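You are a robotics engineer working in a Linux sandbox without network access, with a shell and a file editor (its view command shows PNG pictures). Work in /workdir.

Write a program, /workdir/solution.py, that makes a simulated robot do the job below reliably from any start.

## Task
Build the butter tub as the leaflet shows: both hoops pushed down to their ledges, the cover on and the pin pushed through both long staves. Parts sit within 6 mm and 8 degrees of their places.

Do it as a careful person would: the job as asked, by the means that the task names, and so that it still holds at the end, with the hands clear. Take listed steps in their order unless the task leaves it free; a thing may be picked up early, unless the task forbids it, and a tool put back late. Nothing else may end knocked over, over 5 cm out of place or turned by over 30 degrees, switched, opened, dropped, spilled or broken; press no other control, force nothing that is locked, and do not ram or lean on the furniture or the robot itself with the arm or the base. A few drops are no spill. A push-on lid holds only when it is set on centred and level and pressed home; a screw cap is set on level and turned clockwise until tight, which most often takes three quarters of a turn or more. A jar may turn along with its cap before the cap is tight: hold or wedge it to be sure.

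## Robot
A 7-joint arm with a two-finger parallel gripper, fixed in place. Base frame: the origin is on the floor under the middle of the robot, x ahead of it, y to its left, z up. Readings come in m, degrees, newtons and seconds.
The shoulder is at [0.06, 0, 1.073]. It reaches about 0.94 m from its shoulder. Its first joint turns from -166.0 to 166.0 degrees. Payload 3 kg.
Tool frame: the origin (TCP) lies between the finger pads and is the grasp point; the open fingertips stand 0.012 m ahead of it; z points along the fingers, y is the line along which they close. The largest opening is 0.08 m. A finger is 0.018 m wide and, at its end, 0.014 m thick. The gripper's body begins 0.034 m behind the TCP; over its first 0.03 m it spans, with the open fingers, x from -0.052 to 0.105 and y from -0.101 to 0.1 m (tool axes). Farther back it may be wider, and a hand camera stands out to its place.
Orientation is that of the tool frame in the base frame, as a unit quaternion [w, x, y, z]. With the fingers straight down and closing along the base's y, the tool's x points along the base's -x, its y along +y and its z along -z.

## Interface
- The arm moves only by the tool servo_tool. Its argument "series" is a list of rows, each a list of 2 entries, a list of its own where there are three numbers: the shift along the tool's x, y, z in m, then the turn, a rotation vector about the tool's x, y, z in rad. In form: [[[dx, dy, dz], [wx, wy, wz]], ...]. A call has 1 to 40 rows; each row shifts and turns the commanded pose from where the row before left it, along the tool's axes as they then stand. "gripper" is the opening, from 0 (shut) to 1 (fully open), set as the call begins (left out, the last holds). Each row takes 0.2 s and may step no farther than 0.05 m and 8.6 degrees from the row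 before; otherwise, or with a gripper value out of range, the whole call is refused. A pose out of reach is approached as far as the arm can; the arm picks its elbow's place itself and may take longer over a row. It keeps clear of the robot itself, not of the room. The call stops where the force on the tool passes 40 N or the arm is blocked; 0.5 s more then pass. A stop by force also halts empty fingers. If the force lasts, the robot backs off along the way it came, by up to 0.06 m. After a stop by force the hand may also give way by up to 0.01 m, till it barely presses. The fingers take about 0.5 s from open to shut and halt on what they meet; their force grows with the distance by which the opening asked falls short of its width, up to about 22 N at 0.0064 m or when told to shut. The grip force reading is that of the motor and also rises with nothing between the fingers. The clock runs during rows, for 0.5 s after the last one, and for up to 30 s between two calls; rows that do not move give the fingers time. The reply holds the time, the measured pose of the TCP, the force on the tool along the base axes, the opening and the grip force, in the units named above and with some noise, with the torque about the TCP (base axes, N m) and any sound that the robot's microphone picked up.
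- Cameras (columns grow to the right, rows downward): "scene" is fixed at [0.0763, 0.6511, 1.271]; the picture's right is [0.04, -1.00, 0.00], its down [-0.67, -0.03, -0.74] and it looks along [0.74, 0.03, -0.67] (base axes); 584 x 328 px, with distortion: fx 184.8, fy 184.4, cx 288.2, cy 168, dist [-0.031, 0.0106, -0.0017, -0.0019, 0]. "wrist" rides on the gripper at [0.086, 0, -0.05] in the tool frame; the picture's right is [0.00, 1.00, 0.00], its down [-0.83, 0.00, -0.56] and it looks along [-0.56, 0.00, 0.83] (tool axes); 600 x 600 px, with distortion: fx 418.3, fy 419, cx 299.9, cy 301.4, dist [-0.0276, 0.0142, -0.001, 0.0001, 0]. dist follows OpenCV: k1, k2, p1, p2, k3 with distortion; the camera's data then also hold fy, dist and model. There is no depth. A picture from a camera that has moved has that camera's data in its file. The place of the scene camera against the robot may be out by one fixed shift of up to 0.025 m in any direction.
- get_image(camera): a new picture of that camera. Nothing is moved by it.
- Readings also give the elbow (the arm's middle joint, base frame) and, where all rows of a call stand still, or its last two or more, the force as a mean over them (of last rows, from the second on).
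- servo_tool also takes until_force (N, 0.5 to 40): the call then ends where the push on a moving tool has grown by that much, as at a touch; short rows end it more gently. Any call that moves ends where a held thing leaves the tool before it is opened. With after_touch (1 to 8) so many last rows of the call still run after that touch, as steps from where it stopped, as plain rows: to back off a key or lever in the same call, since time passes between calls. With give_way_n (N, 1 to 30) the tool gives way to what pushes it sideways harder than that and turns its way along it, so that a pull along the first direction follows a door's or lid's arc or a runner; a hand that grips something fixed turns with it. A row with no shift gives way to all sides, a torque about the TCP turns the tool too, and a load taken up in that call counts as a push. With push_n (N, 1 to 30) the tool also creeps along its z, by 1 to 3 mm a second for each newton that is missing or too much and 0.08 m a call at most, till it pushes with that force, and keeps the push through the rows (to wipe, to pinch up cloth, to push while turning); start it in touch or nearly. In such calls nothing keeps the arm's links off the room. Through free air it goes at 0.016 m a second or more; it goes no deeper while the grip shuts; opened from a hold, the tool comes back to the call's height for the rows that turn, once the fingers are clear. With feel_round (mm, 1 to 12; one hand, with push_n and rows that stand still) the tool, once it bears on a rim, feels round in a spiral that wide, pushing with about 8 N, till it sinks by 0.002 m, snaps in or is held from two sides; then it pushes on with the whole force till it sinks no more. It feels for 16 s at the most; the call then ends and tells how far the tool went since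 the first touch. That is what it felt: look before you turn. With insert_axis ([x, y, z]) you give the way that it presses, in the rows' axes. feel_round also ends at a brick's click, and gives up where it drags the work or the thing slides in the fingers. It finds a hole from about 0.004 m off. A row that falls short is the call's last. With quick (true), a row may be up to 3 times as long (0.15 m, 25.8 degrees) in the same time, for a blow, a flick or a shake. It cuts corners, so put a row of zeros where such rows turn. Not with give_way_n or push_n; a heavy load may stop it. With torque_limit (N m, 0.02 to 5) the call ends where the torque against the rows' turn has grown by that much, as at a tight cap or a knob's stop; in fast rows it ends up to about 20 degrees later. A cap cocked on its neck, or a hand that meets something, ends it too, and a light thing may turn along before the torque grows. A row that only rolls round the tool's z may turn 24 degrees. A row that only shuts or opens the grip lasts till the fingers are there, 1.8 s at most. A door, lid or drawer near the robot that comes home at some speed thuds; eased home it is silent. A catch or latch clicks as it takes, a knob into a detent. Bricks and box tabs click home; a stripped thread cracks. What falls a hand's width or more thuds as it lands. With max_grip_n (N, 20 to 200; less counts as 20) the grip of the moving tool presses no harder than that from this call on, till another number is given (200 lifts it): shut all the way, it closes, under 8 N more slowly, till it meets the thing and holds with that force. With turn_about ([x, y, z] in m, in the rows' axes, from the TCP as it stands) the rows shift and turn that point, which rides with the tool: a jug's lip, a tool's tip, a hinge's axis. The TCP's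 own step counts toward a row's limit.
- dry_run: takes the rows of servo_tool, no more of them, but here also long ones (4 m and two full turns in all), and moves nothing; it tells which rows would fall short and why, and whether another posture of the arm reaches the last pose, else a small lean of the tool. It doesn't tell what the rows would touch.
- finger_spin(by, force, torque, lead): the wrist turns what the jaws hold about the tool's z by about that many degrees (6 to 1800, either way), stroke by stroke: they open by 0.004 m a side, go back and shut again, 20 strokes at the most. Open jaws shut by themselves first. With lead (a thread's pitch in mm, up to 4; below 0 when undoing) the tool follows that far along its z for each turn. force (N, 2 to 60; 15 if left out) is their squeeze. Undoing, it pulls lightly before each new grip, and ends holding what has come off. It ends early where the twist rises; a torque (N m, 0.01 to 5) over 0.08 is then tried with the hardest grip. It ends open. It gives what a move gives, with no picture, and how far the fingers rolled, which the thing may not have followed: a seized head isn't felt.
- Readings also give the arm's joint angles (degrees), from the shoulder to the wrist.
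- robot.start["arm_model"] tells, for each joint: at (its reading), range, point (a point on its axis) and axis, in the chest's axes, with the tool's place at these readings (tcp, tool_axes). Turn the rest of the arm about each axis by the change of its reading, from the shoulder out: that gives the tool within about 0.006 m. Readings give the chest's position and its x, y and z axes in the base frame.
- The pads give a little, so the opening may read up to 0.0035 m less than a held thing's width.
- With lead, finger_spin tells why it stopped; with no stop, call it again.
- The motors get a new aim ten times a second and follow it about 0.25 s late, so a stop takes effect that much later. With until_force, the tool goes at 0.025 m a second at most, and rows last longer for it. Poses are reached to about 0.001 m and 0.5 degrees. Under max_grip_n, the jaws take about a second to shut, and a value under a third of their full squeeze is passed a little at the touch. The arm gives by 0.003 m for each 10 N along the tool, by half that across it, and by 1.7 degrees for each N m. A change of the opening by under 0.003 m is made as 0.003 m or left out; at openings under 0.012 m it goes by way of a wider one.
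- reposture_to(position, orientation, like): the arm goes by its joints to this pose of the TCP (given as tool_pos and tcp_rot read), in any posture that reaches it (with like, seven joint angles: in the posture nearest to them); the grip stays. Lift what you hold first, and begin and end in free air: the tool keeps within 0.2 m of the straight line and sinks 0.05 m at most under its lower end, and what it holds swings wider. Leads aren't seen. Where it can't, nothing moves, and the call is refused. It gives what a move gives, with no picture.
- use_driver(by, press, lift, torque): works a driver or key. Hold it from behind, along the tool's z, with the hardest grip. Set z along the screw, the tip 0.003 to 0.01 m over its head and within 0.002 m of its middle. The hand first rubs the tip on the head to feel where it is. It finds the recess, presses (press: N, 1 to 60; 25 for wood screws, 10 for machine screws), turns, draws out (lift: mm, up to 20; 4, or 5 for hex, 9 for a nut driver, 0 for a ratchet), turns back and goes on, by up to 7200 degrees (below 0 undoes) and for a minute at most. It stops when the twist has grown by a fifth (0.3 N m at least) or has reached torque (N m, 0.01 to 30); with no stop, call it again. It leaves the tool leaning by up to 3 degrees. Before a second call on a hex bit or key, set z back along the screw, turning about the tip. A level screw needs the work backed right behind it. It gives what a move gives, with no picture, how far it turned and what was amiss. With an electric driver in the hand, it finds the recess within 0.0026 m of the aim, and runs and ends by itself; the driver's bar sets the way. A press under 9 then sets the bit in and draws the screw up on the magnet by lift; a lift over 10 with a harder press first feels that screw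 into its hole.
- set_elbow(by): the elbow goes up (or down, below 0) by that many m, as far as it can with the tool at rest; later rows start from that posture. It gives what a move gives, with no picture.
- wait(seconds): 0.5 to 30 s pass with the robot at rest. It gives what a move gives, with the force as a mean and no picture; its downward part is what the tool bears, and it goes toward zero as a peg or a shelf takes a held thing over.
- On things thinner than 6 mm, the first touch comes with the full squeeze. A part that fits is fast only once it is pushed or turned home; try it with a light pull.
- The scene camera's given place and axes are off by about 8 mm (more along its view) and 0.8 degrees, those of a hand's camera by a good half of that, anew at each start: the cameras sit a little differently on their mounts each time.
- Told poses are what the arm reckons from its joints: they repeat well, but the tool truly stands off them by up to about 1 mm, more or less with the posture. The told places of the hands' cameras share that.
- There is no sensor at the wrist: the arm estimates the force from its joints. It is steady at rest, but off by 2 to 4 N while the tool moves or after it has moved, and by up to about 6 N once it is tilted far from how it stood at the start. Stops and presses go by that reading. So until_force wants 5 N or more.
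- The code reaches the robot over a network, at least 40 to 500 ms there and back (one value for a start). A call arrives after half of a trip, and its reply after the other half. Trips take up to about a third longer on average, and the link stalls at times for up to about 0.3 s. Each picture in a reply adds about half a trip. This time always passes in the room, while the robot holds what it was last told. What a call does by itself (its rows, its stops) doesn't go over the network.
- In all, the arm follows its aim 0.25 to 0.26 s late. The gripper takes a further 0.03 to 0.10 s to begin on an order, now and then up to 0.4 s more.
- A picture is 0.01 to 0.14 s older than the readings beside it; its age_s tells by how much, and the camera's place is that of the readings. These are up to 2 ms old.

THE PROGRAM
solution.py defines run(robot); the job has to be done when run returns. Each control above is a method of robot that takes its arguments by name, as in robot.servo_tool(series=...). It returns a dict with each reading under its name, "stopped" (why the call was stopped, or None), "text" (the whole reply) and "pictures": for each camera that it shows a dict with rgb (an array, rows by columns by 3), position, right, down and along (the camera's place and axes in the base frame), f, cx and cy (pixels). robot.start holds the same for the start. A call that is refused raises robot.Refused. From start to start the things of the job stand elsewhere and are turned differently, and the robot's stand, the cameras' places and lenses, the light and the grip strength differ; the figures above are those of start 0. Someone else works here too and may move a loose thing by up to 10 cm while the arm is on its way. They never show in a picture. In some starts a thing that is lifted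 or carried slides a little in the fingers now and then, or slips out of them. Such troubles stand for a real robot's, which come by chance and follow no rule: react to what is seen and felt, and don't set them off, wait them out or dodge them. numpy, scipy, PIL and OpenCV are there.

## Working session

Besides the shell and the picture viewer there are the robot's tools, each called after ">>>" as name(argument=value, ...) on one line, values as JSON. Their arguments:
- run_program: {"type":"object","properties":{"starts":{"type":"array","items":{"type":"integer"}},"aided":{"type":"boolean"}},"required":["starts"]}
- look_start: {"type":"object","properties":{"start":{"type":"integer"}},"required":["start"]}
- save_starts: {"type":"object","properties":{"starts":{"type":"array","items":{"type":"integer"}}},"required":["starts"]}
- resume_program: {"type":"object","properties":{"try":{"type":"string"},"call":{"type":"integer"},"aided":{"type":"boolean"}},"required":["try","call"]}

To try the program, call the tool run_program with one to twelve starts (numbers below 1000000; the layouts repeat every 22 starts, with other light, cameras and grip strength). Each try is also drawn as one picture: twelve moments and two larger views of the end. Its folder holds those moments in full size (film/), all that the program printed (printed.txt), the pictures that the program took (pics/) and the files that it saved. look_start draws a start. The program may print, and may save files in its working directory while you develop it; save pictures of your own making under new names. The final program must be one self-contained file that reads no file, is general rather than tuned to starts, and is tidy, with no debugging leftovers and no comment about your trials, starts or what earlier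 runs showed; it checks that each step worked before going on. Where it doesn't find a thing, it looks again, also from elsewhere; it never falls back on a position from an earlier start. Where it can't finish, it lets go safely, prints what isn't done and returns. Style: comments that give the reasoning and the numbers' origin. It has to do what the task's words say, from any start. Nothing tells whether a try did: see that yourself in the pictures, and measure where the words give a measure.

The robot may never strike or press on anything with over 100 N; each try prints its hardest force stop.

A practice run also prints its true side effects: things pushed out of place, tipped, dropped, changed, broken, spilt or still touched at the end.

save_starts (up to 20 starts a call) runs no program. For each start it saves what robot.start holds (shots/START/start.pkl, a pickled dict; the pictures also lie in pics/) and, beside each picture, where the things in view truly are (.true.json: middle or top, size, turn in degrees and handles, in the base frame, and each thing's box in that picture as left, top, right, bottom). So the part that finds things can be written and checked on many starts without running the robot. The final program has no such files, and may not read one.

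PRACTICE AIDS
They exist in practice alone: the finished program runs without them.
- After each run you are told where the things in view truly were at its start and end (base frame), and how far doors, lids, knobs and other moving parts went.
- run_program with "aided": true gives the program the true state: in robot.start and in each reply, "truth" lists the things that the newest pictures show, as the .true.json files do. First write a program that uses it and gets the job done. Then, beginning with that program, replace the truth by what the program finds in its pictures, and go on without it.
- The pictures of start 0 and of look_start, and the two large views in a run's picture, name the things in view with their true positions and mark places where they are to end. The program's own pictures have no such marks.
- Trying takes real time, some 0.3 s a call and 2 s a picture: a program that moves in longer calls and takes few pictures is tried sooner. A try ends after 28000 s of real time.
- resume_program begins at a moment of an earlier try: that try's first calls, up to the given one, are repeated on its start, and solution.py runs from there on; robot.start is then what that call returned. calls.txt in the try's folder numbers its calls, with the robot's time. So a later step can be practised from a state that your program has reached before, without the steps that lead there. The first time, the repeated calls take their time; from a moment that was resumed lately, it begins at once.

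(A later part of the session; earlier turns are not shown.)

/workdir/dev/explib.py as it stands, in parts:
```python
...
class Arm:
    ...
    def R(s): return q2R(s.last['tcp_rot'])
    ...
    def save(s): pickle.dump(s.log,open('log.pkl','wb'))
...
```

>>> run_program(starts=[1])

```text
start 1: the program ran to its end; ended at 155 s after 82 calls; force stops 0; side effects: none; picture: runs/005_start1/film.png
truly, at the start (base frame, m): long stave middle [0.029, 0.752, 0.725], turned -12.0 degrees; short stave middle [0.191, 0.496, 0.736], turned -82.0 degrees; short stave middle [-0.018, 0.654, 0.753], turned 100.0 degrees; short stave middle [0.234, 0.662, 0.736], turned -149.0 degrees; short stave middle [0.089, 0.553, 0.775], turned -16.0 degrees; long stave middle [0.183, 0.736, 0.735], turned -95.0 degrees; short stave middle [0.056, 0.596, 0.784], turned 10.0 degrees; short stave middle [0.012, 0.56, 0.794], turned -45.0 degrees; short stave middle [-0.099, 0.669, 0.732], turned 135.0 degrees; short stave middle [0.271, 0.613, 0.792], turned -123.0 degrees; light hoop middle [0.516, 0.314, 0.738], turned -51.0 degrees; dark hoop middle [0.484, 0.103, 0.738], turned -45.0 degrees; tub cover middle [0.612, 0.202, 0.746], turned -45.0 degrees; locking pin middle [0.276, 0.266, 0.737], turned 83.0 degrees; tub bottom middle [0.346, 0.431, 0.744], turned -45.0 degrees; stave board middle [0.311, 0.396, 0.736], turned -45.0 degrees
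truly, at the end (base frame, m): long stave middle [0.029, 0.752, 0.725], turned -12.0 degrees; short stave middle [-0.018, 0.654, 0.753], turned 100.0 degrees; short stave middle [0.234, 0.662, 0.736], turned -149.0 degrees; short stave middle [0.089, 0.553, 0.775], turned -16.0 degrees; long stave middle [0.183, 0.736, 0.735], turned -95.0 degrees; short stave middle [0.056, 0.596, 0.784], turned 10.0 degrees; short stave middle [0.012, 0.56, 0.794], turned -45.0 degrees; short stave middle [-0.099, 0.669, 0.732], turned 135.0 degrees; short stave middle [0.271, 0.613, 0.792], turned -123.0 degrees; light hoop middle [0.516, 0.314, 0.738], turned -51.0 degrees; dark hoop middle [0.484, 0.103, 0.738], turned -45.0 degrees; tub cover middle [0.612, 0.202, 0.746], turned -45.0 degrees; locking pin middle [0.276, 0.266, 0.737], turned 83.0 degrees; stave board middle [0.311, 0.396, 0.736], turned -45.0 degrees; tub bottom middle [0.346, 0.431, 0.744], turned -45.0 degrees
 1.102777]
hop err [ 0.1  0.2 -0.1] 0.24 None [79.7, -11.4, 0.2, 126.7, 0.0, 65.0, 34.9] [ 81. -12.  -1. 127.  -0.  65.  35.] 90.9
go err [ 0.1  0.  -0.1] 0.33 None [79.7, -11.7, 0.2, 127.1, 0.0, 64.4, 34.9] []
hop err [0.4 0.  0.1] 0.12 None [80.3, -11.6, -0.4, 126.9, -0.2, 64.7, -55.0] [ 81. -12.  -1. 127.  -0.  65. -55.] 95.8
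go err [-0.8  0.1  0.1] 0.21 None [80.3, -11.6, -0.3, 126.9, -0.2, 64.7, -54.8] []
refused it found no way there; nothing moved
hop err [0.  0.1 0.1] 0.18 None [81.8, -11.6, -1.8, 126.9, -0.4, 64.6, -144.7] [  81.  -12.   -1.  127.   -0.   65. -145.] 101.0
go err [0.  0.1 0.1] 0.16 None [81.8, -11.6, -1.8, 126.9, -0.4, 64.6, -144.8] []
hop err [-0.3  0.2  0.1] 0.14 None [67.7, -12.7, 12.5, 140.5, -114.1, 35.8, -46.8] [  70.  -13.   10.  141. -114.   36.  -47.] 106.5
go err [-0.2  0.2  0.4] 0.14 None [67.7, -12.7, 12.5, 140.5, -114.0, 35.8, -46.9] []
hop err [-0.2  0.2  0.3] 0.14 None [71.0, -12.5, 9.4, 140.6, -114.0, 36.5, 42.7] [  70.  -13.   10.  141. -114.   36.   43.] 111.3
go err [-0.2  0.2  0.3] 0.22 None [71.0, -12.5, 9.4, 140.6, -114.0, 36.5, 42.6] []
hop err [-0.2  0.   0.2] 0.29 None [68.4, -12.7, 11.8, 140.5, -113.7, 36.0, -137.2] [  70.  -13.   10.  141. -114.   36. -137.] 118.3
go err [ 0.  -0.2  0.3] 0.22 None [68.3, -12.7, 11.7, 140.5, -114.5, 35.4, -136.7] []
hop err [-0.1 -0.1  0.1] 0.12 None [42.1, -14.1, 39.3, 136.9, 149.3, 23.5, 34.4] [ 40. -15.  41. 137. 149.  24.  35.] 127.3
go err [-0.1 -0.1  0. ] 0.23 None [42.1, -14.1, 39.3, 136.9, 149.3, 23.5, 34.4] []
refused it found no way there; nothing moved
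hop err [-0.4 -0.2 -0.1] 0.12 None [38.6, -15.0, 42.7, 137.1, 149.2, 24.0, -54.3] [ 40. -15.  41. 137. 149.  24. -55.] 132.5
go err [-0.4 -0.2 -0.1] 0.03 None [38.6, -15.0, 42.7, 137.1, 149.2, 24.0, -54.3] []
hop err [-0.4 -0.2 -0.5] 0.19 None [51.2, -5.7, 40.6, 132.9, -73.0, 78.8, -52.9] [ 55.  -5.  37. 133. -73.  79. -53.] 140.5
go err [ 0.7 -0.5  1.1] 0.34 None [51.1, -6.1, 40.3, 132.9, -72.6, 78.2, -53.3] []
hop err [-0.6 -0.2 -0.1] 0.15 None [55.1, -5.4, 36.7, 132.8, -73.2, 79.2, 37.1] [ 55.  -5.  37. 133. -73.  79.  37.] 145.3
go err [ 1.   0.5 -0.3] 0.12 None [55.0, -5.3, 36.7, 132.7, -73.4, 79.1, 37.0] []
hop err [-0.2 -0.2 -0.2] 0.18 None [55.7, -5.3, 36.2, 132.7, -73.1, 79.3, -143.0] [  55.   -5.   37.  133.  -73.   79. -143.] 152.3
go err [ 0.1  0.7 -0.2] 0.29 None [55.6, -5.4, 36.1, 132.9, -73.4, 78.8, -143.0] []
refused it found no way there; nothing moved
refused it found no way there; nothing moved
```

```bash
cd /workdir; head -40 runs/005_start1/printed.txt | cut -c1-170; cat > dev/mont.py <<'E'
import sys,glob,cv2,numpy as np
def mont(ims,cols,out,scale=1,gamma=0.7):
    ims=[cv2.resize(i,None,fx=scale,fy=scale,interpolation=cv2.INTER_AREA if scale<1 else cv2.INTER_CUBIC) for i in ims]
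    h=max(i.shape[0] for i in ims);w=max(i.shape[1] for i in ims)
    W=np.zeros((h*((len(ims)+cols-1)//cols),w*cols,3),np.uint8)
    for k,i in enumerate(ims): W[k//cols*h:k//cols*h+i.shape[0],k%cols*w:k%cols*w+i.shape[1]]=i
    cv2.imwrite(out,(255*(W/255.)**gamma).astype('uint8'))
if __name__=='__main__':
    d,cam,sl,cols,scale=sys.argv[1:6]
    fs=sorted(glob.glob(f'{d}/pics/*_{cam}.png'),key=lambda f:int(f.split('/')[-1].split('_')[0])); fs=eval('fs['+sl+']'); print(len(fs),[f.split('/')[-1][:4] for f in fs])
    mont([cv2.imread(f) for f in fs],int(cols),sys.argv[6] if len(sys.argv)>6 else '/workdir/pics/a.png',float(scale))
E
python3 dev/mont.py runs/005_start1 wrist 7: 3 1; python3 dev/mont.py runs/005_start1 scene 1: 3 1 pics/b.png;python3 -c "
import pickle
L=pickle.load(open('/workdir/runs/004_start1/log.pkl','rb'));print(L[0].keys(), L[0]['pictures']['wrist'].keys())"
```

```text
hop err [-0.3 -0.2  0.2] 0.24 None [50.2, -4.7, 7.0, 134.6, 1.3, 53.2, 11.4] [ 49.  -5.   8. 135.   2.  53.  11.] 1.9
go err [0.2 0.6 0. ] 0.51 None [49.4, 6.9, 7.6, 138.7, 0.4, 37.5, 11.8] []
go err [-1.1  0.2  0.2] 0.16 None [48.6, -4.7, 8.5, 134.6, 2.1, 53.2, 10.9] []
hop err [ 0.   0.4 -0.2] 0.15 None [74.8, -1.5, -15.1, 131.3, 3.3, 51.0, 72.5] [ 92.  -2. -32. 131.   3.  51.  73.] 7.9
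go err [ 0.3 -0.7  0.2] 0.18 None [73.2, 9.8, -13.1, 135.4, 8.8, 36.2, 67.9] []
go err [-0.4 -0.5 -0.7] 0.11 None [72.4, -1.6, -12.8, 131.6, 3.3, 50.9, 72.3] []
refused it found no way there; nothing moved
hop err [-0.1 -0.1  0.2] 0.2 None [67.8, -3.2, -13.8, 133.0, -4.2, 52.1, -48.4] [ 57.  -3.  -3. 133.  -3.  52. -49.] 15.8
go err [-0.5 -0.2 -0.4] 0.17 None [66.3, 8.4, -12.4, 137.3, -1.3, 36.5, -50.0] []
go err [ 0.7  0.  -0.3] 0.15 None [65.4, -3.2, -11.4, 133.1, -4.0, 52.0, -48.5] []
hop err [0.4 0.2 0.2] 0.18 None [63.8, 1.4, -10.5, 128.2, -3.6, 49.4, -109.1] [  47.    1.    6.  128.   -4.   49. -109.] 21.9
go err [-0.2 -0.1 -0.3] 0.34 None [62.0, 12.3, -8.8, 132.4, -1.6, 34.1, -110.5] []
go err [-0.4 -0.2 -0.2] 0.11 None [61.2, 1.2, -7.8, 128.7, -3.5, 48.8, -109.6] []
hop err [-0.3 -0.5 -0.2] 0.19 None [59.3, 4.1, -3.5, 125.3, -0.4, 47.4, -169.1] [  60.    4.   -5.  125.   -0.   47. -169.] 28.0
go err [0.4 1.  0.8] 0.07 None [60.6, 14.9, -4.8, 128.6, 1.2, 33.5, -170.0] []
go err [-0.8 -0.9 -0.4] 0.19 None [58.7, -1.0, -2.8, 119.3, -0.8, 58.6, -168.8] []
hop err [-0.4  0.3  0.2] 0.16 None [74.7, -3.6, -2.0, 131.3, -18.5, 25.1, 30.7] [ 79.  -4.  -6. 131. -19.  25.  31.] 37.7
go err [0.7 0.6 0.8] 0.09 None [89.2, 21.8, -22.2, 132.5, -45.2, -2.1, 59.1] []
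go err [-0.4 -0.7 -1.4] 0.16 None [76.2, -3.5, -3.6, 131.5, -18.7, 24.8, 30.6] []
hop err [-0.  -0.   0.2] 0.31 None [51.3, 15.1, 6.9, 100.5, 33.0, 67.9, -102.8] [  52.   15.    6.  101.   33.   68. -103.] 46.7
go err [-0.2  1.   0.6] 0.39 None [49.6, 31.4, 10.8, 107.4, 38.1, 47.0, -116.0] []
go err [-0.5  0.3 -0.6] 0.25 None [47.0, 15.2, 11.7, 100.9, 32.1, 66.8, -102.2] []
hop err [ 0.2 -0.  -0.2] 0.16 None [68.9, 5.0, -1.7, 114.0, 9.6, 50.7, -40.2] [ 77.   5. -10. 114.  11.  51. -41.] 54.0
go err [-0.   0.3 -0.4] 0.22 None [71.4, 20.2, -2.9, 122.0, 17.7, 27.9, -48.4] []
go err [0.3 0.6 1. ] 0.0 None [70.4, 5.0, -3.3, 113.9, 10.0, 50.6, -40.6] []
hop err [ 0.5 -0.1  0.1] 0.16 None [81.1, 10.4, -3.9, 105.5, -12.9, 59.4, 71.5] [ 84.  10.  -7. 106. -12.  59.  71.] 62.2
go err [-0.3  0.4 -0.2] 0.1 None [82.8, 23.9, -6.7, 114.4, -15.0, 37.2, 76.5] []
go err [-0.2 -0.5  0.2] 0.16 None [81.5, 10.2, -4.3, 105.8, -12.9, 59.1, 71.5] []
hop err [-0.2  0.5  0.1] 0.19 None [120.0, 38.2, -53.4, 79.1, 6.9, 82.3, 103.4] [121.  39. -54.  79.   8.  82. 103.] 69.0
go err [ 1.  -1.   0.1] 0.32 None [117.6, 49.2, -46.4, 90.3, 12.8, 62.4, 106.0] []
go err [-0.6 -0.5 -0.4] 0.25 None [119.6, 37.6, -52.5, 79.5, 6.0, 82.3, 103.7] []
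hop err [-0.4  0.1  0.4] 0.15 None [65.8, 38.3, 5.7, 59.3, -0.5, 95.2, -166.2] [  67.   38.    3.   60.    1.   95. -167.] 80.8
go err [0.5 0.  0.3] 0.17 None [65.3, 44.0, 5.7, 76.4, -1.1, 72.4, -166.7] []
go err [ 0.  -0.2 -0.9] 0.16 None [64.0, 38.1, 8.6, 60.1, -2.1, 94.5, -165.5] []
no ik [0.288 0.64  1.08 ]
[0.0593 0.498  1.4206] [ 0.2636 -0.0543 -0.9631] [0.146288 0.480081 1.102777]
hop err [ 0.1  0.2 -0.1] 0.24 None [79.7, -11.4, 0.2, 126.7, 0.0, 65.0, 34.9] [ 81. -12.  -1. 127.  -0.  65.  35.] 90.9
go err [ 0.1  0.  -0.1] 0.33 None [79.7, -11.7, 0.2, 127.1, 0.0, 64.4, 34.9] []
hop err [0.4 0.  0.1] 0.12 None [80.3, -11.6, -0.4, 126.9, -0.2, 64.7, -55.0] [ 81. -12.  -1. 127.  -0.  65. -55.] 95.8
go err [-0.8  0.1  0.1] 0.21 None [80.3, -11.6, -0.3, 126.9, -0.2, 64.7, -54.8] []
5 ['035_', '040_', '045_', '050_', '055_']
11 ['060_', '063_', '067_', '070_', '073_', '077_', '081_', '085_', '089_', '092_', '095_']
dict_keys(['stopped', 'text', 'taken', 'truth', 'pictures']) dict_keys(['position', 'right', 'down', 'along', 'f', 'cx', 'cy', 'fy', 'dist', 'model', 'age_s', 'rgb'])
```

View /workdir/pics/a.png

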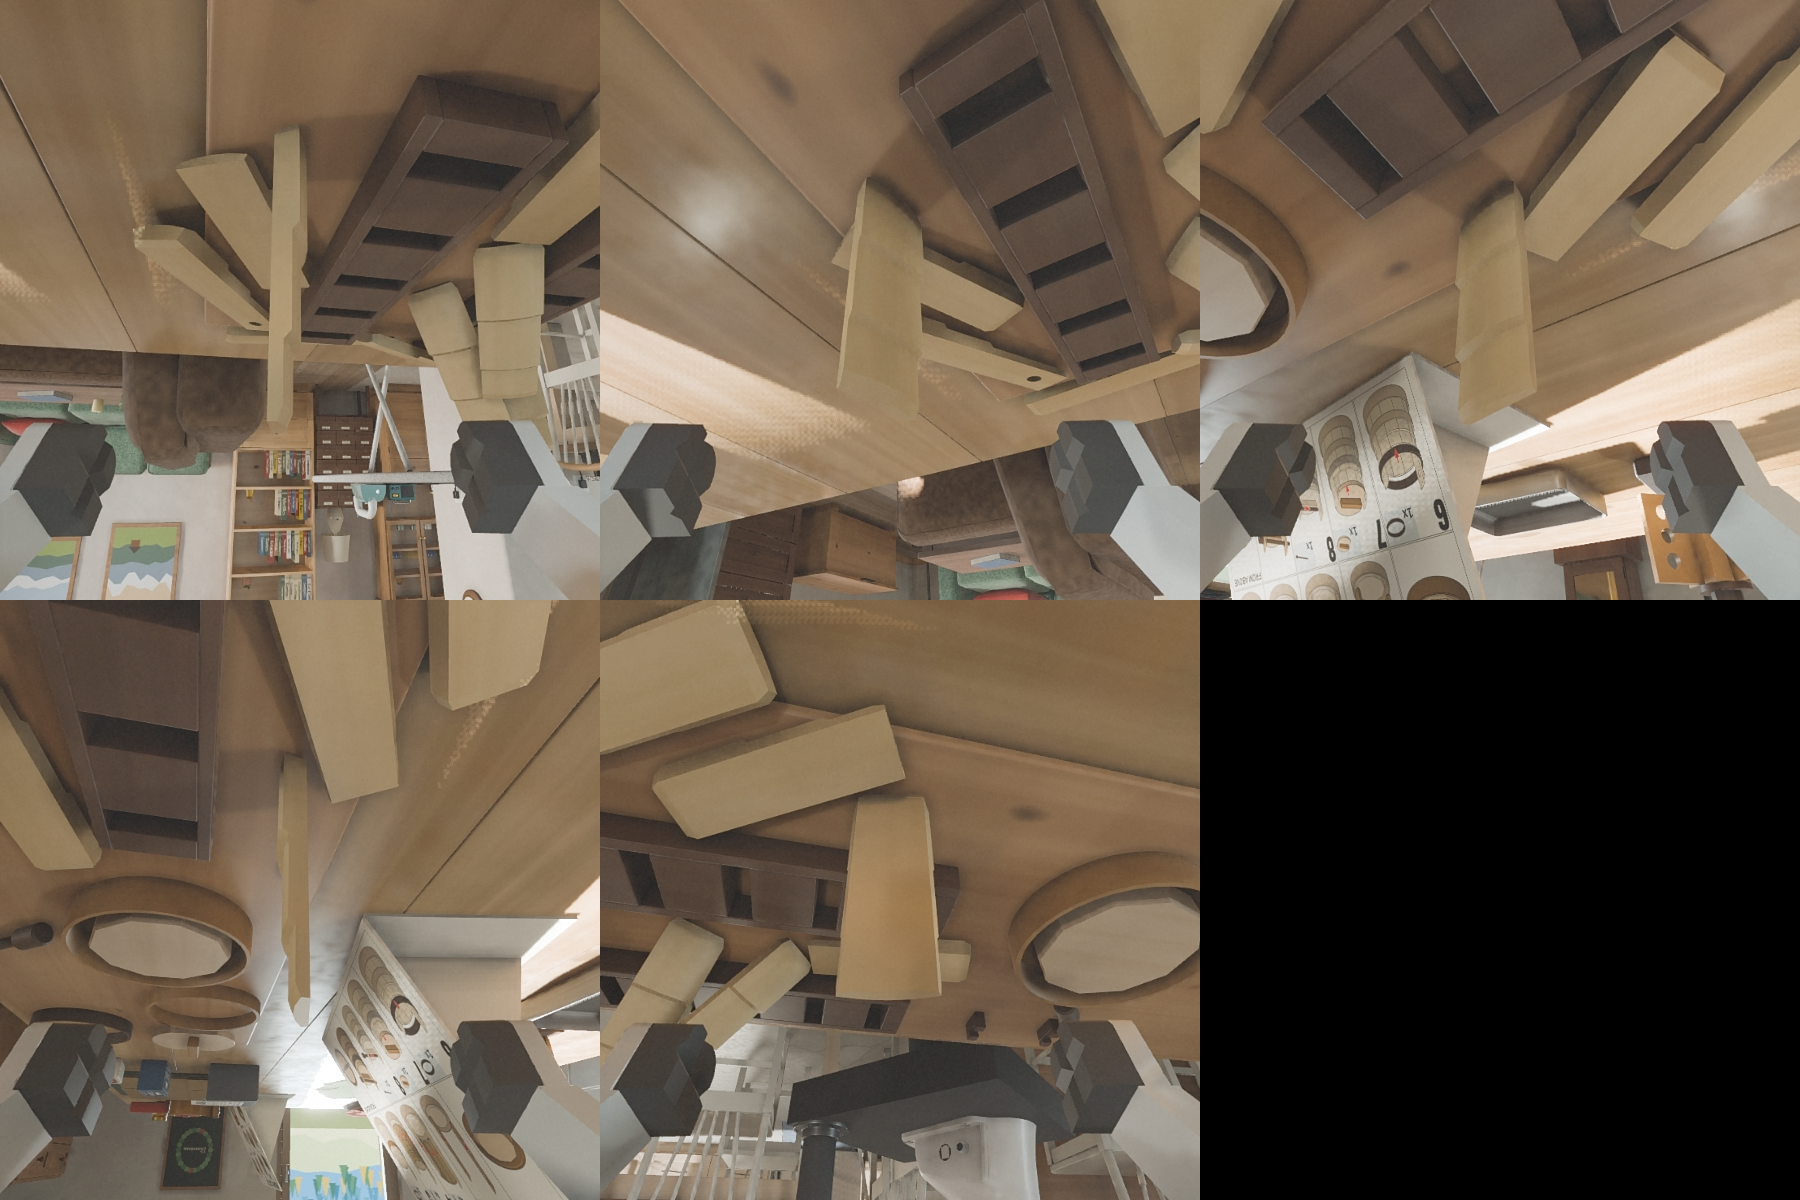

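View /workdir/pics/b.png

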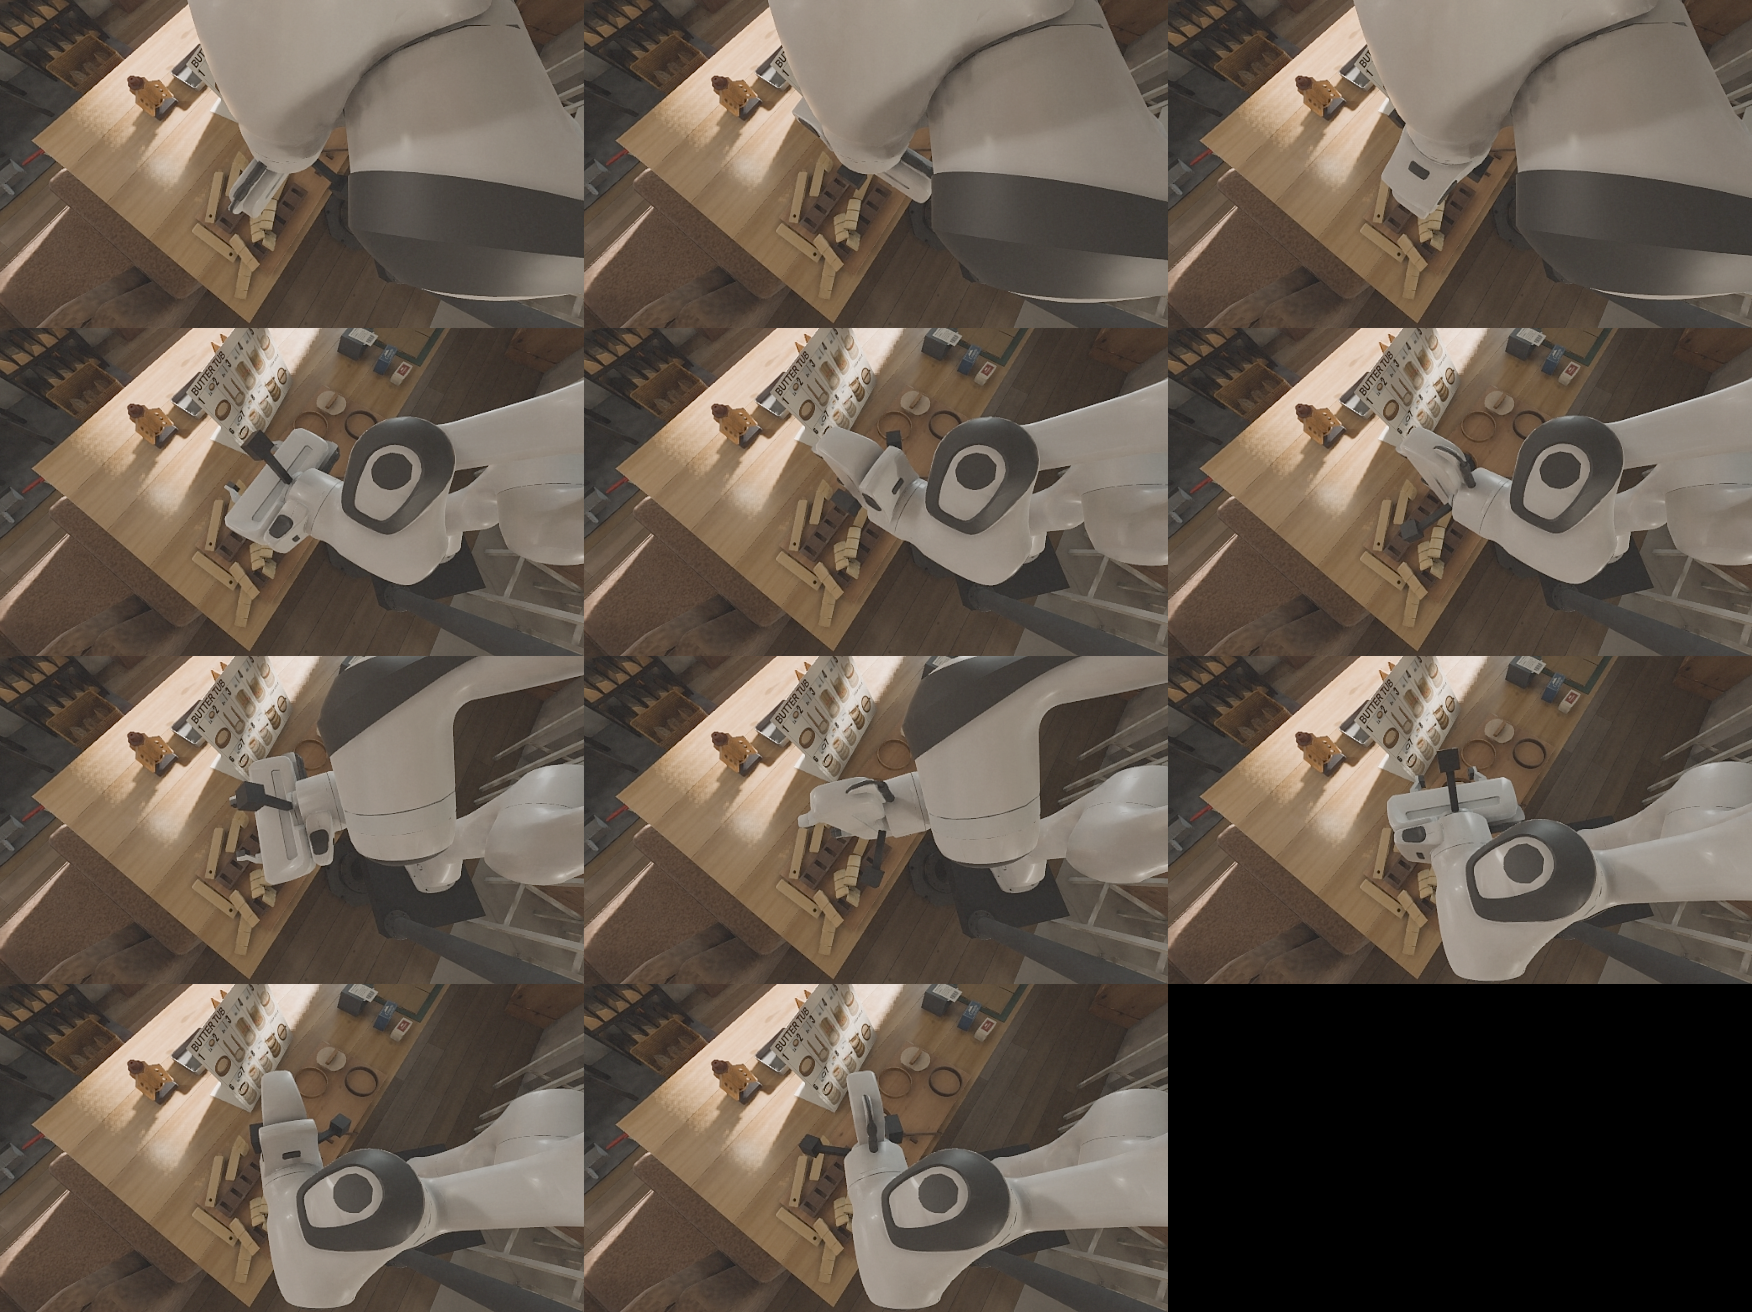

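```bash
cd /workdir && cat > dev/meas.py <<'E'
import numpy as np,cv2,pickle,json,glob
from scipy.spatial.transform import Rotation as Rot
from scipy.optimize import least_squares
class V:
    def __init__(s,p):
        s.rgb=p['rgb']; s.R0=np.column_stack([p['right'],p['down'],p['along']]); u,_,vt=np.linalg.svd(s.R0); s.R0=u@vt; s.c0=np.array(p['position'])
        s.K=np.array([[p['f'],0,p['cx']],[0,p['fy'],p['cy']],[0,0,1]]); s.d=np.array(p['dist'],float); s.set(np.zeros(6))
    def set(s,D): s.R=s.R0@Rot.from_rotvec(D[3:6]).as_matrix(); s.c=s.c0+s.R0@D[:3]
    def proj(s,P):
        X=(np.asarray(P,float)-s.c)@s.R; x=X[...,0]/X[...,2]; y=X[...,1]/X[...,2]; r=x*x+y*y; k1,k2,p1,p2,_=s.d
        g=1+k1*r+k2*r*r
        return np.stack([s.K[0,0]*(x*g+2*p1*x*y+p2*(r+2*x*x))+s.K[0,2],s.K[1,1]*(y*g+p1*(r+2*y*y)+2*p2*x*y)+s.K[1,2]],-1)
    def ray(s,u):
        n=cv2.undistortPoints(np.asarray(u,float).reshape(-1,1,2),s.K,s.d).reshape(-1,2); d=np.c_[n,np.ones(len(n))]@s.R.T
        return d/np.linalg.norm(d,axis=1,keepdims=True)
    def onz(s,u,z):
        d=s.ray(u); return s.c+d*((z-s.c[2])/d[:,2:3])
def load(run,cam='wrist'):
    out=[]
    for f in sorted(glob.glob(f'/workdir/runs/{run}/pics/*_{cam}.png'),key=lambda f:int(f.split('/')[-1].split('_')[0])):
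        p=json.load(open(f[:-4]+'.json')); p['rgb']=cv2.imread(f)[...,::-1].copy(); v=V(p); v.name=f.split('/')[-1].split('_')[0]; out.append(v)
    return out
def tri(obs):
    A=np.zeros((3,3));b=np.zeros(3)
    for v,u in obs:
        d=v.ray(u)[0]; M=np.eye(3)-np.outer(d,d); A+=M; b+=M@v.c
    P=np.linalg.solve(A,b); return P,[np.round(v.proj(P)-u,1) for v,u in obs]
def zoom(v,c,half,scale,polys=(),grid=True,stretch=True):
    c=np.round(c).astype(int); half=np.broadcast_to(half,2); o=c-half
    M=np.array([[scale,0,-o[0]*scale],[0,scale,-o[1]*scale]],float)
    im=cv2.warpAffine(v.rgb[...,::-1],M,(int(2*half[0]*scale),int(2*half[1]*scale)),flags=cv2.INTER_CUBIC).astype(float)
    if stretch:
        lo,hi=np.percentile(im,[1,99]); im=(im-lo)/(hi-lo)*255
    im=np.clip(im,0,255).astype('uint8')
    for P,col in polys:
        u=(v.proj(P)-o)*scale
        if not np.all(np.isfinite(u)) or np.abs(u).max()>1e5: continue
        cv2.polylines(im,[np.round(u*16).astype(np.int32)],False,col,1,cv2.LINE_AA,4)
    if grid:
        for x in range((o[0]//20+1)*20,o[0]+2*half[0],20):
            X=int((x-o[0])*scale); cv2.line(im,(X,0),(X,8),(0,255,255)); cv2.putText(im,str(x),(X-12,20),0,0.4,(0,255,255))
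        for y in range((o[1]//20+1)*20,o[1]+2*half[1],20):
            Y=int((y-o[1])*scale); cv2.line(im,(0,Y),(8,Y),(0,255,255)); cv2.putText(im,str(y),(10,Y+4),0,0.4,(0,255,255))
    return im
E
cat > dev/ba.py <<'E'
from meas import *
Vs=load('004_start1')+load('005_start1')[1:]
sift=cv2.SIFT_create(contrastThreshold=0.015)
mask=np.full((600,600),255,np.uint8); mask[410:,:130]=0; mask[410:,440:]=0
F=[sift.detectAndCompute(cv2.cvtColor(v.rgb,cv2.COLOR_RGB2GRAY),mask) for v in Vs]
M=[]
bf=cv2.BFMatcher()
for i in range(len(Vs)):
    for j in range(i):
        if np.linalg.norm(Vs[i].c-Vs[j].c)<0.03: continue
        m=[a for a,b in bf.knnMatch(F[i][1],F[j][1],k=2) if a.distance<0.7*b.distance]
        if m: M.append((i,j,np.array([F[i][0][a.queryIdx].pt for a in m])-0.25,np.array([F[j][0][a.trainIdx].pt for a in m])-0.25))
def res(D):
    for v in Vs: v.set(D)
    out=[]
    for i,j,a,b in M:
        da,db=Vs[i].ray(a),Vs[j].ray(b); t=Vs[j].c-Vs[i].c; t/=np.linalg.norm(t)
        na=np.cross(t,da); nb=np.cross(t,db)
        out.append(418*(na*db).sum(1)/np.sqrt((na*na).sum(1)+(nb*nb).sum(1)))
    return np.concatenate(out)
D=np.zeros(6)
for sc in (4,1.5,0.6):
    D=least_squares(res,D,loss='cauchy',f_scale=sc,x_scale=0.001).x; r=res(D); print(D[:3]*1000,np.degrees(D[3:]),len(r),(abs(r)<1).sum(),np.median(abs(r)))
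np.save('/workdir/dev/D1.npy',D)
E
cd dev && python3 ba.py && python3 - <<'E'
from meas import *
from mont import mont
Vs=load('005_start1'); D=np.load('D1.npy')
for v in Vs: v.set(D)
S=np.array([0.271,0.613,0.795])
print([v.name for v in Vs])
ims=[cv2.rotate(zoom(v,v.proj(S)+[0,0],(60,170),3.5,grid=False),cv2.ROTATE_180) for v in [Vs[i] for i in (6,7,8,10,11)]]
mont(ims,5,'/workdir/pics/a.png',1,1)
E
```

```text
[5.42353648 3.76951355 3.00393319] [-0.17316997  0.01865735  0.37357655] 6393 1876 28.70116763035178
[4.24884093 3.99747169 3.65082839] [-0.10957337  0.21102999  0.35943211] 6393 1900 28.76508146892135
[4.10914276 3.82771256 3.8249189 ] [-0.12302503  0.23643758  0.35469168] 6393 1901 28.69203255747288
['000', '003', '008', '015', '020', '025', '030', '035', '040', '045', '050', '055']
```

View /workdir/pics/a.png

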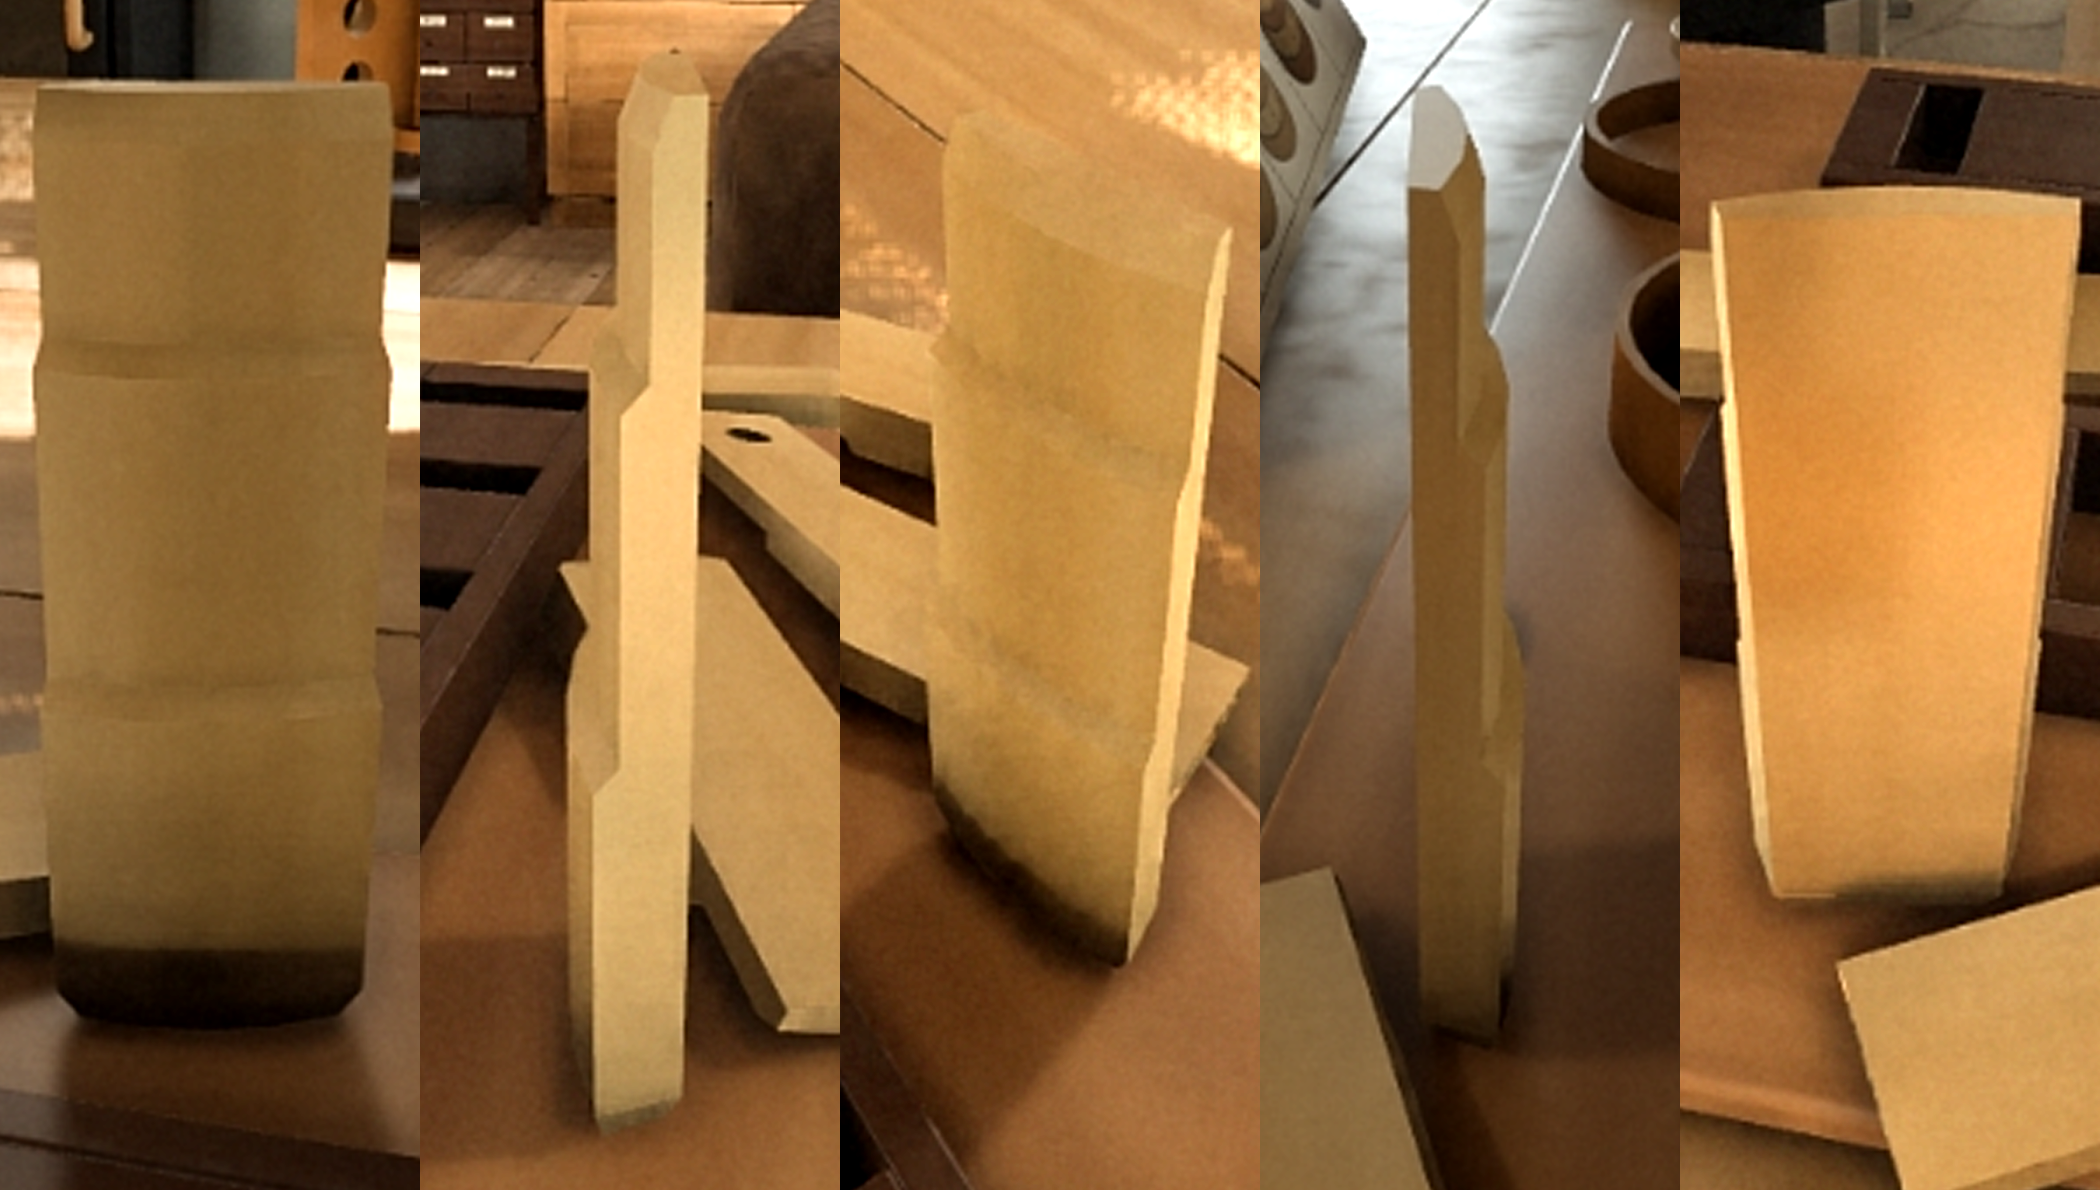

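```bash
cd /workdir/dev && cat > gfit.py <<'E'
from meas import *
def loft(secs,step=0.004,crease=20,caps=True):
    """secs: (m,k,3) rings, counter-clockwise about the stacking direction"""
    S=np.asarray(secs,float); m,k,_=S.shape
    Sn=np.roll(S,-1,1)
    N=np.cross(Sn[1:]-S[:-1],S[1:]-Sn[:-1]); N/=np.linalg.norm(N,axis=-1,keepdims=True)+1e-15
    ax=np.cross(S[0],Sn[0]).sum(0); ax/=np.linalg.norm(ax)
    Np=np.concatenate([np.tile(-ax,(1,k,1)),N,np.tile(ax,(1,k,1))])
    A=np.concatenate([S.reshape(-1,3),S[:-1].reshape(-1,3)]); B=np.concatenate([Sn.reshape(-1,3),S[1:].reshape(-1,3)])
    n1=np.concatenate([Np[:-1].reshape(-1,3),N.reshape(-1,3)]); n2=np.concatenate([Np[1:].reshape(-1,3),np.roll(N,1,1).reshape(-1,3)])
    return A,B,n1,n2
def feat(v):
    if not hasattr(v,'F'):
        L=np.log(cv2.GaussianBlur(v.rgb.astype(np.float32),(0,0),0.6)+12)
        v.F=np.dstack([L@np.float32([.3,.55,.15]),L[...,0]-L[...,1],L[...,2]-L[...,1]])
    return v.F
def search(v,P,T,R):
    u=v.proj(P); t=v.proj(P+1e-4*T)-u; t/=np.linalg.norm(t,axis=1,keepdims=True)+1e-12; n=t[:,::-1]*[-1,1]
    s=np.arange(-R-1,R+1.01,0.5); k=np.arange(-3,3.1,1.5)
    g=(u[:,None,None]+s[None,None,:,None]*n[:,None,None]+k[None,:,None,None]*t[:,None,None]).astype(np.float32).reshape(-1,len(s),2)
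    pr=cv2.remap(feat(v),g,None,cv2.INTER_LINEAR,borderMode=cv2.BORDER_REPLICATE).reshape(len(P),len(k),len(s),3).mean(1)
    d=np.linalg.norm(pr[:,2:]-pr[:,:-2],axis=-1); s=s[1:-1]
    pk=(d[:,1:-1]>d[:,2:])&(d[:,1:-1]>=d[:,:-2])
    sc=np.where(pk,np.minimum(d[:,1:-1],0.05)*np.exp(-0.5*(s[1:-1]/(R*0.6))**2),0); i=sc.argmax(1)+1; r=np.arange(len(P))
    a,b,c=d[r,i-1],d[r,i],d[r,i+1]
    off=s[i]+0.25*(a-c)/np.minimum(a-2*b+c,-1e-9)
    w=np.clip((b-0.01)/0.03,0,1)*(sc.max(1)>0)*(u.min(1)>5)*(u.max(1)<595)*~((u[:,1]>415)&((u[:,0]<125)|(u[:,0]>445)))
    return u+off[:,None]*n,n,w
def fit(Vs,build,par,free,Rs=(6,4,3,2,2),vis=None,step=0.004,crease=20,prior=1e-9):
    par=dict(par)
    def setD(p):
        for v in Vs: v.set(np.array([p['D%d'%i] for i in range(6)])*1e-3)
    for R in Rs:
        setD(par); A,B,n1,n2=build(par); L=np.linalg.norm(B-A,axis=1); cnt=np.where(L>0.0008,np.maximum(1,np.round(L/step)),0).astype(int)
        e=np.repeat(np.arange(len(A)),cnt); f=np.concatenate([(np.arange(c)+.5)/c for c in cnt if c])[:,None]
        P=A[e]+(B-A)[e]*f; T=(B-A)[e]/L[e,None]; obs=[]
        for v in Vs:
            f1=((v.c-P)*n1[e]).sum(1)>0; f2=((v.c-P)*n2[e]).sum(1)>0
            ok=((f1!=f2)|(f1&f2&((n1*n2).sum(1)[e]<np.cos(np.radians(crease)))))&((P-v.c)@v.R[:,2]>0.03)
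            if vis is not None: ok&=vis(par,v,P)
            i=np.flatnonzero(ok)
            if len(i): obs.append((v,i,*search(v,P[i],T[i],R)))
        x0=np.array([par[k] for k in free])
        def res(x):
            p={**par,**dict(zip(free,x))}; setD(p); A,B,_,_=build(p); P=A[e]+(B-A)[e]*f
            return np.concatenate([((v.proj(P[i])-u)*n).sum(1)*np.sqrt(w) for v,i,u,n,w in obs]+[(x-x0)*0.3])
        s=least_squares(res,x0,loss='cauchy',f_scale=max(0.4,R/5),max_nfev=15); par.update(zip(free,s.x))
    setD(par); w=np.concatenate([o[4] for o in obs]); r=s.fun[:len(w)][w>0.5]
    print('n',len(r),'med',np.median(abs(r)).round(2),{k:round(float(par[k]),2) for k in free})
    return par
def draw(v,E,c,half,scale,**kw):
    A,B,n1,n2=E; M=(A+B)/2; f1=((v.c-M)*n1).sum(1)>0; f2=((v.c-M)*n2).sum(1)>0
    ok=(f1!=f2)|(f1&f2&((n1*n2).sum(1)<0.94))
    return zoom(v,v.proj(c),half,scale,[(np.array([a,b]),(255,255,0)) for a,b in zip(A[ok],B[ok])],**kw)
def posed(E,p,pre=''):
    R=Rot.from_euler('ZYX',[p[pre+'yaw'],p.get(pre+'ry',0),p.get(pre+'rx',0)],degrees=True).as_matrix(); t=np.array([p[pre+'x'],p[pre+'y'],p[pre+'z']])*1e-3
    return E[0]*1e-3@R.T+t,E[1]*1e-3@R.T+t,E[2]@R.T,E[3]@R.T
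def cat(*Es): return tuple(np.concatenate(x) for x in zip(*Es))
def ringsec(r,z,n=48,ph=0):
    a=np.arange(n)*2*np.pi/n+ph; return np.c_[r*np.cos(a),r*np.sin(a),np.full(n,z)]
def flat(r,z,n=48,ph=0):
    S=ringsec(r,z,n,ph); up=np.tile([0,0,1.],(n,1)); return S,np.roll(S,-1,0),up,-up
E
cat > m1.py <<'E'
from gfit import *
from mont import mont
V4=load('004_start1'); V5=load('005_start1'); D=np.load('D1.npy')
par={'D%d'%i:D[i]*1000 for i in range(6)}
Vs=V5[1:6]+V4[4:8]+[V4[9]]+V5[9:]
par.update(x=346,y=431,z=730,yaw=-45,ap=52,hf=20,ro=74,ri=70,h=28)
for v in Vs: v.set(D)
c=np.array([.346,.431,.75])
def build(p): return posed(cat(flat(p['ap']/np.cos(np.pi/10),p['hf'],10,np.pi/10),flat(p['ro'],p['h']),flat(p['ri'],p['h'])),p)
par=fit(Vs[:7],build,par,['x','y','yaw','ap','hf','ro','ri','h'],Rs=(10,6,4,3))
par=fit(Vs,build,par,['x','y','yaw','ap','hf','ro','ri','h']+['D%d'%i for i in range(6)],Rs=(3,2,2))
pickle.dump(par,open('tub.pkl','wb'))
mont([draw(v,build(par),c,170,2) for v in [Vs[0],Vs[2],Vs[6],Vs[7],Vs[-2],Vs[-1]]],3,'/workdir/pics/a.png',1,0.7)
E
python3 m1.py
```

```text
n 1897 med 0.24 {'x': 346.36, 'y': 430.42, 'yaw': -45.06, 'ap': 53.33, 'hf': 25.58, 'ro': 74.68, 'ri': 71.23, 'h': 27.37}
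n 2884 med 0.25 {'x': 346.39, 'y': 430.43, 'yaw': -45.06, 'ap': 53.22, 'hf': 26.1, 'ro': 74.49, 'ri': 71.05, 'h': 27.92, 'D0': 3.73, 'D1': 4.36, 'D2': 3.76, 'D3': -0.95, 'D4': 5.58, 'D5': 6.47}
```

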